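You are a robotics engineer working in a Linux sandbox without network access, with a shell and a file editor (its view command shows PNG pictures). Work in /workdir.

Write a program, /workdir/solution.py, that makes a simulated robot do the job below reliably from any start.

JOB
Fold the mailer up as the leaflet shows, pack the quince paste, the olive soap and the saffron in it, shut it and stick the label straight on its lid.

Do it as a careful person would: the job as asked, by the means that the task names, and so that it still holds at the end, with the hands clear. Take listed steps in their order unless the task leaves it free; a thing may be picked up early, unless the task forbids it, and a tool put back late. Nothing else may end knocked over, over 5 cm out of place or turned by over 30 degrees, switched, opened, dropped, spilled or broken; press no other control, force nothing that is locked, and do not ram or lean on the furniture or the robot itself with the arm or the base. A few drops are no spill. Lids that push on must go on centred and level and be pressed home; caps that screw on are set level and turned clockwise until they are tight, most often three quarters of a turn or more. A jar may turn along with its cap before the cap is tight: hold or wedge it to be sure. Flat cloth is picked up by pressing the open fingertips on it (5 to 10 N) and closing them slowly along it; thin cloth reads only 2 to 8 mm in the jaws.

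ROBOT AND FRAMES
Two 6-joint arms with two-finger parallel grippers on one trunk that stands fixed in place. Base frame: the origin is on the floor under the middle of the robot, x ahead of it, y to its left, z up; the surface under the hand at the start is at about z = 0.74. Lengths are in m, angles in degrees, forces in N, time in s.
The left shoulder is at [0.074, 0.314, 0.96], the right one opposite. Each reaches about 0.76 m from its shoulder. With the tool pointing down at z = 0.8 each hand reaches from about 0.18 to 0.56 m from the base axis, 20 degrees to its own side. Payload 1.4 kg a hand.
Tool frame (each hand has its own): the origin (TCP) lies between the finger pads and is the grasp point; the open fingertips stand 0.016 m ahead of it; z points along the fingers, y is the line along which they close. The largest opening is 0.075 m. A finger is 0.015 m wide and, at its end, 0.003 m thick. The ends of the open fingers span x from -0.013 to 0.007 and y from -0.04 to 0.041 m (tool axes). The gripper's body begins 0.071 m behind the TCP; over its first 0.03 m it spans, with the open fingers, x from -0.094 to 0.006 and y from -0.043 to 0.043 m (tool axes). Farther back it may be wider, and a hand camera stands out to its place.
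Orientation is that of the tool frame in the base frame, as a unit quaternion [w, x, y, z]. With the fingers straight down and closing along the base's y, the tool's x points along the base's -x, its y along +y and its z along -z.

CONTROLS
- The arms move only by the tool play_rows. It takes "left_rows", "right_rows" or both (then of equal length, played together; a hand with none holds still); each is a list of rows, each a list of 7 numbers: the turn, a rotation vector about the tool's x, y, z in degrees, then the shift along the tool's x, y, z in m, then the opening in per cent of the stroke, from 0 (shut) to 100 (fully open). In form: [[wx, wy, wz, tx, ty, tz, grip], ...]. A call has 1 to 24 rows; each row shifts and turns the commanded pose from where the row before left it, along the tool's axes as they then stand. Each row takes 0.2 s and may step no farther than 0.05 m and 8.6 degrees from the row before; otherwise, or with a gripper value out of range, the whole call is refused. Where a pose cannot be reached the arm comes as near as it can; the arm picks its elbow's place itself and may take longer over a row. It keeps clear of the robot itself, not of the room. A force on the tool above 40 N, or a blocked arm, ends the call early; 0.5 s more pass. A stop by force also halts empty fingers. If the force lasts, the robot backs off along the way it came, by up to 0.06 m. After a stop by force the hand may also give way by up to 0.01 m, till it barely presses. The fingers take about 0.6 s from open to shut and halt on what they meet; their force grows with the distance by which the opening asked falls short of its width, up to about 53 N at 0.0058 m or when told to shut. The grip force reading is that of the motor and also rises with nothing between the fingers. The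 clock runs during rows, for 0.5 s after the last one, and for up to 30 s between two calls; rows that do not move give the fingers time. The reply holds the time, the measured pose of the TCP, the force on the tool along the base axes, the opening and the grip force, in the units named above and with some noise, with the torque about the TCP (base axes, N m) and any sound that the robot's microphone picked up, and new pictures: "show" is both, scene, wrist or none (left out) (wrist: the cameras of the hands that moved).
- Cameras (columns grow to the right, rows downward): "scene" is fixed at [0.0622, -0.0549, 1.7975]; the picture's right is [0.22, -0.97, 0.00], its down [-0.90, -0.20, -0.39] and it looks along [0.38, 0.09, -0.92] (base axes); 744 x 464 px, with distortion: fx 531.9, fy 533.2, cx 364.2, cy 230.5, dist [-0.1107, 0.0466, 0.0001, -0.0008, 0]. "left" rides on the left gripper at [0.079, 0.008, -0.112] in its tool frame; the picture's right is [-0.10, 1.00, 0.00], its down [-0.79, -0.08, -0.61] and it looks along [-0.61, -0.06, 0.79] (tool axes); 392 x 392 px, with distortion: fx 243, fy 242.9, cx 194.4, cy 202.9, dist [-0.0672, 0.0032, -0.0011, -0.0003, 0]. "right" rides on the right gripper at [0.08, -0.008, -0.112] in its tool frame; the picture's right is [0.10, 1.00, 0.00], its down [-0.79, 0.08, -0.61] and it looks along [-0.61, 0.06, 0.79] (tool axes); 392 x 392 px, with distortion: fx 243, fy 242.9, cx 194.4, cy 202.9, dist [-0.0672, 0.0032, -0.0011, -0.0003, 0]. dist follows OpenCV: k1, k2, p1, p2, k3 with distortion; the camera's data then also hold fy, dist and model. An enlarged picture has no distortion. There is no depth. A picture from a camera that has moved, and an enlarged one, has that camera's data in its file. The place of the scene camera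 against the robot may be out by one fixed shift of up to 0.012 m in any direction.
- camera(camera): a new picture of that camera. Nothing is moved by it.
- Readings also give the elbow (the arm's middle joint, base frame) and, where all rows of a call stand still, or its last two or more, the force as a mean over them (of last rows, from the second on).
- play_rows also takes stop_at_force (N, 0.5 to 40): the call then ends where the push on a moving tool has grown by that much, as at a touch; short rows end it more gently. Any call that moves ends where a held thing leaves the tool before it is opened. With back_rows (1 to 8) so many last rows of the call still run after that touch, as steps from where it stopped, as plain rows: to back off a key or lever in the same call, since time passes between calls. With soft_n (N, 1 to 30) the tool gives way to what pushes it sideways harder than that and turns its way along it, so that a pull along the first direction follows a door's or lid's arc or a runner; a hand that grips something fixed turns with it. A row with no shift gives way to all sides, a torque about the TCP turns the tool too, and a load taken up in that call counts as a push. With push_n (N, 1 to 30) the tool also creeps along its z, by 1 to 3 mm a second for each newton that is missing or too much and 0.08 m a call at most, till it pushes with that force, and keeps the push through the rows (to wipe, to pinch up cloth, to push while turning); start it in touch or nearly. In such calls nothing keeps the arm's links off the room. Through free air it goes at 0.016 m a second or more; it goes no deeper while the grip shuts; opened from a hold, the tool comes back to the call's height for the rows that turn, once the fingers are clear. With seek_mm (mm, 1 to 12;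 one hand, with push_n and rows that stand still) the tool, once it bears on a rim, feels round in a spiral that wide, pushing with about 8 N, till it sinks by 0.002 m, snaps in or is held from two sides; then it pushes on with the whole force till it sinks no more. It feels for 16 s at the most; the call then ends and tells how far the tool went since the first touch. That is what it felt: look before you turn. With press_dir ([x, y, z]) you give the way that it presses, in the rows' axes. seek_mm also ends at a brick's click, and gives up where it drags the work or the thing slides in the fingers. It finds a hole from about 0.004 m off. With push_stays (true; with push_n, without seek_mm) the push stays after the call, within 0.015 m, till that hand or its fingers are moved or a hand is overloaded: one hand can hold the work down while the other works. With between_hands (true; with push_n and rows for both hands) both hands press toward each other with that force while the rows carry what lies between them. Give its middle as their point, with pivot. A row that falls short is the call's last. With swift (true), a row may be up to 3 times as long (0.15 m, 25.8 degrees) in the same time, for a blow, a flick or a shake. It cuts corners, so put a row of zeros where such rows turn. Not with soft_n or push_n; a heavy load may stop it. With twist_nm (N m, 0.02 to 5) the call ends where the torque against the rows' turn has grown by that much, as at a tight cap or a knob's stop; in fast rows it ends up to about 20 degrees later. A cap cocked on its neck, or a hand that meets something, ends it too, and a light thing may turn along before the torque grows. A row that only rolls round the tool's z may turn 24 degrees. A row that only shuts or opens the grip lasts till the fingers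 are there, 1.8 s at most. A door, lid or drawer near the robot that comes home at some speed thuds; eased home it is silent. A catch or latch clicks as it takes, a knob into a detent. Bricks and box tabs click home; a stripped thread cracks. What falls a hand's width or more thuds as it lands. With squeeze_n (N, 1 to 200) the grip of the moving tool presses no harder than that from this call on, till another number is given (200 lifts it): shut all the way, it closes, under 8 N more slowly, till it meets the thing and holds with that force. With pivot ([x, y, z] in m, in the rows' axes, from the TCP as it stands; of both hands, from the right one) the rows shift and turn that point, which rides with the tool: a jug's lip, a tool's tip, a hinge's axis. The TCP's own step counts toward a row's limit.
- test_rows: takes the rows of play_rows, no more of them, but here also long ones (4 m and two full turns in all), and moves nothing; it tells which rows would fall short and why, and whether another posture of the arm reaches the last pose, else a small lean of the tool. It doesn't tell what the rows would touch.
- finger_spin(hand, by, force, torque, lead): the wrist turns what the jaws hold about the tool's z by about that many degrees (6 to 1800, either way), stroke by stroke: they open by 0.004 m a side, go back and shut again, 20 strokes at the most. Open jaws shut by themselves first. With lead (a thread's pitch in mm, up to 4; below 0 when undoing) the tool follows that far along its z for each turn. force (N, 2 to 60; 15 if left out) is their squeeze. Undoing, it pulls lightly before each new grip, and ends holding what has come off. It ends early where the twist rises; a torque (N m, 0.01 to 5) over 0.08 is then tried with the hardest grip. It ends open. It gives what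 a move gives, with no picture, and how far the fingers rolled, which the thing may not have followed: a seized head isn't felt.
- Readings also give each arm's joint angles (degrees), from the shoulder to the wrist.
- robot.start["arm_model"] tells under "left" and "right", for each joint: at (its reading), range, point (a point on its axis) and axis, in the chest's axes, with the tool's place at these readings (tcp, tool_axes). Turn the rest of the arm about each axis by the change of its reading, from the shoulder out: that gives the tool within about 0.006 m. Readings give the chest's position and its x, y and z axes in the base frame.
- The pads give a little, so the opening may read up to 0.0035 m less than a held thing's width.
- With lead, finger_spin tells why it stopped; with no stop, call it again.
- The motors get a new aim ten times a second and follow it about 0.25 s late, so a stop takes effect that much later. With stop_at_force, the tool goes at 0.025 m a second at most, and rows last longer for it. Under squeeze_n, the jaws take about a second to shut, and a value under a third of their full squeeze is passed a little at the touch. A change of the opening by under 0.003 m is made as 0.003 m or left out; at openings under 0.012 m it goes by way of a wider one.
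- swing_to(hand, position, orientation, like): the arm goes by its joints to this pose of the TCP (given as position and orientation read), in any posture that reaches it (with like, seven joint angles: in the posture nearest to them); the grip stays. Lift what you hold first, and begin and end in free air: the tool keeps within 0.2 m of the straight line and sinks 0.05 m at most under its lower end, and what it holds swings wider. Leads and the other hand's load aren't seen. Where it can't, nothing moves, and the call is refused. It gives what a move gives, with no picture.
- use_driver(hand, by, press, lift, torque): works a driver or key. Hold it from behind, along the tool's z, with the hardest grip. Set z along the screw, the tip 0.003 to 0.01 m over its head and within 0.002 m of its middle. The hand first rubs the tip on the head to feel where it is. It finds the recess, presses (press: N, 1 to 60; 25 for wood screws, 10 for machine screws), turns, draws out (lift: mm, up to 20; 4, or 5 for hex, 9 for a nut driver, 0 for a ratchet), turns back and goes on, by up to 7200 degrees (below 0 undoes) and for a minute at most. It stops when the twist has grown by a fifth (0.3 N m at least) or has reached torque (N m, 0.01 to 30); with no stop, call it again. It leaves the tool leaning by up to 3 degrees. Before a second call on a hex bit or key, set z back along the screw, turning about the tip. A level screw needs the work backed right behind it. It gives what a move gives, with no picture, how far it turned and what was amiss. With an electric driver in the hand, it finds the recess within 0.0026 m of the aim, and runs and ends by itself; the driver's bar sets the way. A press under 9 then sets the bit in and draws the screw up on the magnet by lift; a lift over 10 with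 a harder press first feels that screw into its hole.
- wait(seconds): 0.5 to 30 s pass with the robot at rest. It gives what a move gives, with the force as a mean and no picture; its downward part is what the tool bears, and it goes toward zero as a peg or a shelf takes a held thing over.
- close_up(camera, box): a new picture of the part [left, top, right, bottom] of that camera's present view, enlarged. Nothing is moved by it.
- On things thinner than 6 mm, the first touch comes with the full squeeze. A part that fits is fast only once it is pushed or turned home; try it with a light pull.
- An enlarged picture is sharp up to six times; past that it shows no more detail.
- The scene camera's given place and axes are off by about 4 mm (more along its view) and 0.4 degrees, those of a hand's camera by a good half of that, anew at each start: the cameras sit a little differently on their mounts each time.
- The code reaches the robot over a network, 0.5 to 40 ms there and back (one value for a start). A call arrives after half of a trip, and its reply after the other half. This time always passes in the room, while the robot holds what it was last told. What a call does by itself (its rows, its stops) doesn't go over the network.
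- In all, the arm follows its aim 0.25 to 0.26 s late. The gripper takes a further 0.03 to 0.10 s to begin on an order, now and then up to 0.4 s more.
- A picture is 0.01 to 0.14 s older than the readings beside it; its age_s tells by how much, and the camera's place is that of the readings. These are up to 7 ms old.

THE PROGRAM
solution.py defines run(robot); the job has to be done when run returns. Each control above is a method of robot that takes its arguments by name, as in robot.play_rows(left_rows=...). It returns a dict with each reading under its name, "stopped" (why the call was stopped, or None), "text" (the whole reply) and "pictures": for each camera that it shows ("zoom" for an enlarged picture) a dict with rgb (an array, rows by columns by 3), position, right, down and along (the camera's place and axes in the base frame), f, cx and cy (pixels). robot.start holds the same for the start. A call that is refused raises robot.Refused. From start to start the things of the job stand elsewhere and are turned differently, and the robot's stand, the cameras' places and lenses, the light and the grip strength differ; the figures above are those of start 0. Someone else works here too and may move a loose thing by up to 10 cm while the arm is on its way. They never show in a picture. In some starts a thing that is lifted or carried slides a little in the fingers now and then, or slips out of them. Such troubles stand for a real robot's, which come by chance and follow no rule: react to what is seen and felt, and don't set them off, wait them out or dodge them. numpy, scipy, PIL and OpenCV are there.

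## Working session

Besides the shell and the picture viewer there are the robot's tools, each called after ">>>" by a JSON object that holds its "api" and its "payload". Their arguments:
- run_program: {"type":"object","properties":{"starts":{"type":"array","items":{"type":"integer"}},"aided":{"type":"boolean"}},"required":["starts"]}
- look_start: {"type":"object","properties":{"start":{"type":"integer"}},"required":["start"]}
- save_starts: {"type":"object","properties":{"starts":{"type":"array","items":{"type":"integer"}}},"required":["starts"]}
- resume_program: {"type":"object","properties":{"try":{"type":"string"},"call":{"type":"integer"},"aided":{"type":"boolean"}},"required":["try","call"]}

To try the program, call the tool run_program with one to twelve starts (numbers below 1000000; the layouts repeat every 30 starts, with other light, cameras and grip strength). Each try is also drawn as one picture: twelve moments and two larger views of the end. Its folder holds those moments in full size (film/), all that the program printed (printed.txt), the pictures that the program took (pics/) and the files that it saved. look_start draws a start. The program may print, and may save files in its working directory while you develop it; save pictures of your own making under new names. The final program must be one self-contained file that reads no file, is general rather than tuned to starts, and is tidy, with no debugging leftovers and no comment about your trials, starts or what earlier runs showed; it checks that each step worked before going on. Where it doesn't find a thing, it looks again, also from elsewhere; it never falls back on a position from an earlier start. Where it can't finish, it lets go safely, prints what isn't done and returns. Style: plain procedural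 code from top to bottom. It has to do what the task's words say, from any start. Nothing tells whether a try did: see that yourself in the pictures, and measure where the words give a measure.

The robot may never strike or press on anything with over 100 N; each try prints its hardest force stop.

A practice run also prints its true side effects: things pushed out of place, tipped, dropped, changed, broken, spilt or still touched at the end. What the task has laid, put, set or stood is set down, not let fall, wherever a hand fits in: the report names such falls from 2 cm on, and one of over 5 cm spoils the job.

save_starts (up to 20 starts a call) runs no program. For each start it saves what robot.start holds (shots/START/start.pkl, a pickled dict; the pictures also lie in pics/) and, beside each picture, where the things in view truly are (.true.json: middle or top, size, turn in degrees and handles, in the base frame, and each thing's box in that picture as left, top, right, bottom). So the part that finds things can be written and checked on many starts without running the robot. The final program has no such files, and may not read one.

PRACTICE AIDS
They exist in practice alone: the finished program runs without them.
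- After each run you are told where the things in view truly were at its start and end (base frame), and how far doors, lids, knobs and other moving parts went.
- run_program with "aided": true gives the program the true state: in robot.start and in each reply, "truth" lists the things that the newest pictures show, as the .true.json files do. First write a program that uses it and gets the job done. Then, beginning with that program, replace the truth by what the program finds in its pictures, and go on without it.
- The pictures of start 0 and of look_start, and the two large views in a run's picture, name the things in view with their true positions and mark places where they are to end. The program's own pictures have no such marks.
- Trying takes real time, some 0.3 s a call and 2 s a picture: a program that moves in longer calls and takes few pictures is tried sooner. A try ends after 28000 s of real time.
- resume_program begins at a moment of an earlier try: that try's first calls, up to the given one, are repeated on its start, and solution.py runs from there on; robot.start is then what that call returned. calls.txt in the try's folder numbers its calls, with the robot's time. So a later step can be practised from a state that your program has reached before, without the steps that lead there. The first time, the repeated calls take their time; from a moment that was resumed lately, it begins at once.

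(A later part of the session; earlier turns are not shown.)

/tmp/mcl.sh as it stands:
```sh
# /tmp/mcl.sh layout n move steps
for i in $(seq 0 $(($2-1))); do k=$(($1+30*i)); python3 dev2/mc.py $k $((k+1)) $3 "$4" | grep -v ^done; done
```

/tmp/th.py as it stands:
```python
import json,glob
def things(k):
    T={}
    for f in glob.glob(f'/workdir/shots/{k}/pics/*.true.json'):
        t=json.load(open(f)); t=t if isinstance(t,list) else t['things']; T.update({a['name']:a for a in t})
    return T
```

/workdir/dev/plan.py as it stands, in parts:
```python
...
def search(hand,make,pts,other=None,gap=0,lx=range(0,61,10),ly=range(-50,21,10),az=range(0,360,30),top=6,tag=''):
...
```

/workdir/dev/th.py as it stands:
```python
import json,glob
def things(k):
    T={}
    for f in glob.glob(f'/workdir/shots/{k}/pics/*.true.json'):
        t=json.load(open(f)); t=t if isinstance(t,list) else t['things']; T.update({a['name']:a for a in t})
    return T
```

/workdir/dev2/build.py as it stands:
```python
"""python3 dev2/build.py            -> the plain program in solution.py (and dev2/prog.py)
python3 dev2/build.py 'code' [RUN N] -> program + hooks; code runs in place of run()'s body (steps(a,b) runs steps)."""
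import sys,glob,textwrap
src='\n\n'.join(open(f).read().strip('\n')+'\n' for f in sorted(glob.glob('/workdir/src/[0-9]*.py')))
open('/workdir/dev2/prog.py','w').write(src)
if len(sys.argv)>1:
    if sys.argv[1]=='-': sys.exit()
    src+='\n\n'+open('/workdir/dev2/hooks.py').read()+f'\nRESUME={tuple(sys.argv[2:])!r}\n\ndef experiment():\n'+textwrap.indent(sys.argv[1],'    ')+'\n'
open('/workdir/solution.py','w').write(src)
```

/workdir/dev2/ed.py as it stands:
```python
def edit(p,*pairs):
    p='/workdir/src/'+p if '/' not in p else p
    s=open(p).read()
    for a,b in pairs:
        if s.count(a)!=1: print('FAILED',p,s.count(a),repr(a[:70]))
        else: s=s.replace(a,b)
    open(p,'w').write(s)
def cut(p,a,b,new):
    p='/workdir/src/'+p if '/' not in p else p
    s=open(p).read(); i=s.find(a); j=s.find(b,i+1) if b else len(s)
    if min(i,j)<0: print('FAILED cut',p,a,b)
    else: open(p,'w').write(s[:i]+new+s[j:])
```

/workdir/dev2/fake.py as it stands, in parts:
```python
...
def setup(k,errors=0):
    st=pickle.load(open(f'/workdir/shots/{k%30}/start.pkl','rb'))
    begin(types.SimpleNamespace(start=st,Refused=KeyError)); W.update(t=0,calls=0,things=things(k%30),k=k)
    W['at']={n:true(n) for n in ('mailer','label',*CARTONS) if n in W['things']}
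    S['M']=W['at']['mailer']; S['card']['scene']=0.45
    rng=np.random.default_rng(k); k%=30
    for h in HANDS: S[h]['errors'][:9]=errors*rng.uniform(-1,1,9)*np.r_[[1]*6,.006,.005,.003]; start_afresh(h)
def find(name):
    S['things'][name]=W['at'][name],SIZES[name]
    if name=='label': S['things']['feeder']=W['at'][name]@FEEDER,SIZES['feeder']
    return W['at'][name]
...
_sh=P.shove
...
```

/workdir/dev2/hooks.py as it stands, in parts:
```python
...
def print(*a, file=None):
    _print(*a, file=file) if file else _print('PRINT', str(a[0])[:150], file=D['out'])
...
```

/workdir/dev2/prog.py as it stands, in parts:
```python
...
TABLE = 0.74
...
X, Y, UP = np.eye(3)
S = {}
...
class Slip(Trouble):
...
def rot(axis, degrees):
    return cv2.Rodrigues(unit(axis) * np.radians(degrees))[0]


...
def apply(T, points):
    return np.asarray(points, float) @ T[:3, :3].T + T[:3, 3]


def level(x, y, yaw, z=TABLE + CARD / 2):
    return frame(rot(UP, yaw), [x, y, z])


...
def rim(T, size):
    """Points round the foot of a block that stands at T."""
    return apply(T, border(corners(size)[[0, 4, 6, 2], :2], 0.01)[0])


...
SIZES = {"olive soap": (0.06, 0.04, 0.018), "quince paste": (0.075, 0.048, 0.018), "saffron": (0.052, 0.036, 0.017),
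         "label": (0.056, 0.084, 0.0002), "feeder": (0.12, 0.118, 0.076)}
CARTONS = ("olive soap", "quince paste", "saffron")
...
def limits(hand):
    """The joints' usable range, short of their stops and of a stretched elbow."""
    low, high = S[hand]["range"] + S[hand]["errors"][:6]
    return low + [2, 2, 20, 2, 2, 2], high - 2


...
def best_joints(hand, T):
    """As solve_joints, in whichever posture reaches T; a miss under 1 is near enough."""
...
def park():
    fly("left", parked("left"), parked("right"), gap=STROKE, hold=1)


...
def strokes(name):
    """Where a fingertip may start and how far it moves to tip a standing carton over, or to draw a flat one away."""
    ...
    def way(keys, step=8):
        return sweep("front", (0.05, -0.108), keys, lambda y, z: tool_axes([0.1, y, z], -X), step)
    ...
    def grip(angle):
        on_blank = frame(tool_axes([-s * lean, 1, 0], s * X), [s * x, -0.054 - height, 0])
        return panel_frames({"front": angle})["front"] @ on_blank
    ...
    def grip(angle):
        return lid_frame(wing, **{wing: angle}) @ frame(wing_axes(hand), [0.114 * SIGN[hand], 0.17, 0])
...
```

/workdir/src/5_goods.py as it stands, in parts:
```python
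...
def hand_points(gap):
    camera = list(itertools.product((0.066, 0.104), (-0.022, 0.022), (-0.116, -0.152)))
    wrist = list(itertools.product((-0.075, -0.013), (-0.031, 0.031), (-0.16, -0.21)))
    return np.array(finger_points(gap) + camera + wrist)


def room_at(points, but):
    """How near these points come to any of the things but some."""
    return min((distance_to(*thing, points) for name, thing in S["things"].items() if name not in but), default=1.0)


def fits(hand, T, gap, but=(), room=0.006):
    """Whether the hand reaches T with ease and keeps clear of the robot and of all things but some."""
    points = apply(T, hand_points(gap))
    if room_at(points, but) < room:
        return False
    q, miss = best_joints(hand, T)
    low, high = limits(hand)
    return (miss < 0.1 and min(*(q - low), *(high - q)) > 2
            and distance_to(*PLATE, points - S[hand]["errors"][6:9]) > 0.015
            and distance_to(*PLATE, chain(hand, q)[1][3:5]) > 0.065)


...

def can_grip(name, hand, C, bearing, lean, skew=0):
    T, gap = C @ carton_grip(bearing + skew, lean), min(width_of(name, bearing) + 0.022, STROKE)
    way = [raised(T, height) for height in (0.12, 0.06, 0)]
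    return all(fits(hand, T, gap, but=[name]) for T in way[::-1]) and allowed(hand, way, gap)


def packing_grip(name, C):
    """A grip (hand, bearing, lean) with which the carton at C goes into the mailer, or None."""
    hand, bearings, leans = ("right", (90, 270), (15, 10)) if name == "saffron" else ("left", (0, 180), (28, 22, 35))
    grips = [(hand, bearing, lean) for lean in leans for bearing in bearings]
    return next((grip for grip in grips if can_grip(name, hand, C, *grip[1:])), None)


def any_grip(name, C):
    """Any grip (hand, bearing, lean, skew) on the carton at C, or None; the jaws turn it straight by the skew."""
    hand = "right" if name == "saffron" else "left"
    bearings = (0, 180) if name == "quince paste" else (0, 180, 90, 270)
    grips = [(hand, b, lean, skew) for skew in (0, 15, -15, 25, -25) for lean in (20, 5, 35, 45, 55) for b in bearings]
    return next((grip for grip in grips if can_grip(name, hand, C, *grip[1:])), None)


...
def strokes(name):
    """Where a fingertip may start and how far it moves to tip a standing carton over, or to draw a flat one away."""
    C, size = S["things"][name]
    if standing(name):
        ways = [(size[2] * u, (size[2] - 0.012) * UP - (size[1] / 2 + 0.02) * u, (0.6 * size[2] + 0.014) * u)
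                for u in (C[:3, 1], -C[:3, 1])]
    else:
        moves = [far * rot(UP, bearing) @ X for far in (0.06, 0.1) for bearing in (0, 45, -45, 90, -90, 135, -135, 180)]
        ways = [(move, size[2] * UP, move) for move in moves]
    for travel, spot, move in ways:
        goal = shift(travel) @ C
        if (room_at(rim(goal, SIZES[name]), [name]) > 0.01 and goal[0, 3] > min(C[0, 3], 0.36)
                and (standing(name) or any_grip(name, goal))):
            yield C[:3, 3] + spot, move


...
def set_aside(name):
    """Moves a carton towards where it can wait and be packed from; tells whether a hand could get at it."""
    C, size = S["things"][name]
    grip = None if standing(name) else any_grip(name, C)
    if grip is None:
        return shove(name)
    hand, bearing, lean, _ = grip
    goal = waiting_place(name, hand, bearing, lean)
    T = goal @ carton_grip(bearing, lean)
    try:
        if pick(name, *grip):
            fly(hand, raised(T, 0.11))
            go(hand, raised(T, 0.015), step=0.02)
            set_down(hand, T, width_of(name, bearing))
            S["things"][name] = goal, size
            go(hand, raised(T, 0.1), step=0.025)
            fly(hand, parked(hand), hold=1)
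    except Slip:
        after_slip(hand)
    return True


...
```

```bash
cd /workdir; grep -n "fits(" src/*.py | cut -c1-170; cat > /tmp/e.py <<'EOF'
import sys; sys.path.insert(0,'/workdir/dev2')
from ed import *
edit('5_goods.py',
 ('''def fits(hand, T, gap, but=(), room=0.006):
    """Whether the hand reaches T with ease and keeps clear of the robot and of all things but some."""
    points = apply(T, hand_points(gap))
    if room_at(points, but) < room:
        return False
    q, miss = best_joints(hand, T)
    low, high = limits(hand)
    return (miss < 0.1 and min(*(q - low), *(high - q)) > 2
            and distance_to''','''def fits(hand, T, gap, but=(), stretch=False):
    """Whether the hand reaches T with ease, or at a stretch, and keeps clear of the robot and all things but some."""
    points = apply(T, hand_points(gap))
    if room_at(points, but) < 0.006:
        return False
    q, miss = best_joints(hand, T)
    low, high = limits(hand)
    return ((miss < 0.1 and min(*(q - low), *(high - q)) > 2 or stretch and miss < 0.5 and q[2] < 35)
            and distance_to'''),
 ('''def can_grip(name, hand, C, bearing, lean, skew=0):''','''def can_grip(name, hand, C, bearing, lean, skew=0, stretch=False):'''),
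 ('''all(fits(hand, T, gap, but=[name]) for T in way[::-1])''','''all(fits(hand, T, gap, [name], stretch) for T in way[::-1])'''),
 ('''def any_grip(name, C):''','''def any_grip(name, C, stretch=False):'''),
 ('''    return next((grip for grip in grips if can_grip(name, hand, C, *grip[1:])), None)


def standing''','''    return next((grip for grip in grips if can_grip(name, hand, C, *grip[1:], stretch)), None)


def standing'''),
 ('''        moves = [far * rot(UP, bearing) @ X for far in (0.06, 0.1) for bearing in (0, 45, -45, 90, -90, 135, -135, 180)]
        ways = [(move, size[2] * UP, move) for move in moves]
''','''        bearings = (0, 45, -45, 90, -90, 135, -135, 180)[::1 if C[0, 3] < 0.45 else -1]
        moves = [far * rot(UP, bearing) @ X for far in (0.06, 0.1) for bearing in bearings]
        ways = [(move, size[2] * UP, move) for move in moves]
'''),
 ('''        if (room_at(rim(goal, SIZES[name]), [name]) > 0.01 and goal[0, 3] > min(C[0, 3], 0.36)
''','''        if (room_at(rim(goal, SIZES[name]), [name]) > 0.01 and min(C[0, 3], 0.36) < goal[0, 3] < max(C[0, 3], 0.66)
'''),
 ('''    grip = None if standing(name) else any_grip(name, C)
''','''    grip = None if standing(name) else any_grip(name, C) or any_grip(name, C, stretch=True)
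'''))
EOF
python3 /tmp/e.py; python3 dev2/build.py -; awk 'length>120' src/*.py; (bash /tmp/mcl.sh 19 24 0 "[1,9,12]" > /tmp/a.txt & bash /tmp/mcl.sh 17 12 0.1 "[1,9,12]" > /tmp/b.txt;  bash /tmp/mcl.sh 25 8 0 "[1,9,12]" >> /tmp/b.txt; wait); cat /tmp/a.txt /tmp/b.txt | cut -c1-330
```

```text
src/3_vision.py:389:        views = [T for roll in (0, 70) if fits(hand, T := viewing(hand, np.r_[centre, TABLE], lean, roll), STROKE)]
src/5_goods.py:17:def fits(hand, T, gap, but=(), room=0.006):
src/5_goods.py:42:    return all(fits(hand, T, gap, but=[name]) for T in way[::-1]) and allowed(hand, way, gap)
src/5_goods.py:109:        if all(fits(hand, T, 0.0, [name]) for T in way) and allowed(hand, way, 0.0):
src/7_close.py:202:        return max(miss, 0.2), not fits("right", way[2], 0.03, but=["label", "feeder"]), -min(elbow, 35)
77 17 Trouble('no hand gets at the saffron') ['pack_cartons:1865', 'pack:1372'] {'olive soap': [0.57, 0.34, -5], 'quince paste': [0.47, 0.48, 80], 'saffron': [0.68, -0.21, 21]} [('olive soap', ('left', 0, 20), [0.38, 0.49]), ('quince paste', ('left', 0, 20), [0.48, 0.49]), ('shove', 'saffron', False)]
```

```bash
cd /workdir; cat > /tmp/e.py <<'EOF'
import sys; sys.path.insert(0,'/workdir/dev2')
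from ed import *
edit('5_goods.py',
 ('''        if (room_at(rim(goal, SIZES[name]), [name]) > 0.01 and min(C[0, 3], 0.36) < goal[0, 3] < max(C[0, 3], 0.66)
''','''        if (min(C[0, 3], 0.36) < goal[0, 3] <= max(C[0, 3], 0.66) and room_at(rim(goal, SIZES[name]), [name]) > 0.01
'''))
EOF
python3 /tmp/e.py; python3 dev2/build.py -; awk 'length>120' src/*.py; python3 dev2/mc.py 77 78 0.1 "[1,9,12]" | cut -c1-300; python3 dev2/fake.py "[0,25]" 1 13 3.5 | cut -c1-250;  python3 dev2/build.py 'steps(0,13,cheat=False)'
```

```text
77 17 Trouble('no hand gets at the saffron') ['pack_cartons:1865', 'pack:1372'] {'olive soap': [0.57, 0.34, -5], 'quince paste': [0.47, 0.48, 80], 'saffron': [0.68, -0.21, 21]} [('olive soap', ('left', 0, 20), [0.38, 0.49]), ('quince paste', ('left', 0, 20), [0.48, 0.49]), ('shove', 'saffron', False
done 77 78
0  23 55 92 145 174 183 278 374 516 606 654 729 calls 382 views [3, 3, 3, 3] drags 2 [('olive soap', ('left', 180, 35), [0.38, 0.49]), ('saffron', ('right', 0, 35), [0.38, -0.21])] cpu 4
25  63 94 132 185 214 223 318 414 535 624 673 750 calls 389 views [3, 3, 3, 3] drags 2 [('olive soap', ('left', 0, 20), [0.38, 0.49]), ('shove', 'quince paste', True), ('quince paste', ('left', 0, 20), [0.48, 0.49])] cpu 6
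```

```bash
cd /workdir; cat > /tmp/m77.py <<'EOF'
import sys; sys.path[:0]=['/workdir/dev2']
from fake import *
k=77; setup(k,0); park()
for n in (*CARTONS,'label'): find(n)
print(S['things']['feeder'][0][:3,3])
for yaw in (21,60,100,150):
  for y in (-0.15,-0.21,-0.27):
    row=[]
    for x in (0.62,0.65,0.68,0.71):
        C=level(x,y,yaw,TABLE); S['things']['saffron']=C,SIZES['saffron']
        if room_at(rim(C,SIZES['saffron']),['saffron'])<0.02: row.append('  -  '); continue
        g=any_grip('saffron',C) or any_grip('saffron',C,True)
        if g: row.append(str(g[1:])); continue
        st=list(strokes('saffron')); ok=P._sh('saffron') if False else None
        import fake; ok=fake._sh('saffron'); row.append(f'strokes{len(st)} {ok}')
    print(yaw,y,row,flush=True)
EOF
timeout 550 python3 /tmp/m77.py
```

```text
[ 0.57615862 -0.28567265  0.74      ]
21 -0.15 ['(0, 35, -15)', '(0, 35, 0)', '(0, 45, -25)', '(0, 55, -15)']
21 -0.21 ['  -  ', '  -  ', 'strokes2 True', 'strokes1 True']
21 -0.27 ['  -  ', '  -  ', '  -  ', 'strokes0 False']
60 -0.15 ['(270, 35, 0)', '(270, 45, 0)', '(270, 55, 0)', '(270, 55, 15)']
60 -0.21 ['  -  ', '  -  ', 'strokes2 True', 'strokes2 True']
60 -0.27 ['  -  ', '  -  ', '  -  ', 'strokes0 False']
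100 -0.15 ['(270, 55, -15)', '(270, 35, 0)', '(270, 55, -15)', '(270, 55, 0)']
100 -0.21 ['  -  ', '  -  ', 'strokes1 True', 'strokes1 True']
100 -0.27 ['  -  ', '  -  ', '  -  ', 'strokes0 False']
150 -0.15 ['(180, 35, 0)', '(180, 45, 0)', '(180, 55, 0)', '(180, 55, 15)']
150 -0.21 ['  -  ', '  -  ', 'strokes2 True', 'strokes2 True']
150 -0.27 ['  -  ', '  -  ', '  -  ', 'strokes0 False']
```

```bash
cd /workdir; cat > /tmp/mv.py <<'EOF'
import glob,re,sys,json,numpy as np
sys.path[:0]=['/workdir/dev']
from th import things
n=0;seenk=set()
for f in sorted(glob.glob('/workdir/runs/*_start*/log.txt')):
    k=int(re.search(r'start(\d+)',f).group(1)); T=things(k%30); txt=open(f).read()
    if '== 0 survey' not in txt or k in seenk: continue
    seenk.add(k)
    last={n:np.array(T[n]['centre'][:2])*1000 for n in ('olive soap','quince paste','saffron','label') if n in T}
    for l in txt.splitlines():
        m=re.match(r'\.*find\((.*?)\) @(\d+).*?\((-?\d+),(-?\d+),',l)
        if m:
            p=np.array([int(m.group(3)),int(m.group(4))]); nm=m.group(1)
            if last.get(nm) is not None and np.linalg.norm(p-last[nm])>32: print(f[14:27],nm,last[nm].round(),'->',p,'@',m.group(2))
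            last[nm]=p
        m=re.match(r'\.*(pick|shove)\((.*?)[,)]',l)
        if m: last[m.group(2)]=None
print(len(seenk))
EOF
python3 /tmp/mv.py
```

```text
076_start15/l olive soap [264. 285.] -> [409 -32] @ 35
097_start30/l label [ 544 -234] -> [ 402 -258] @ 927
78
```

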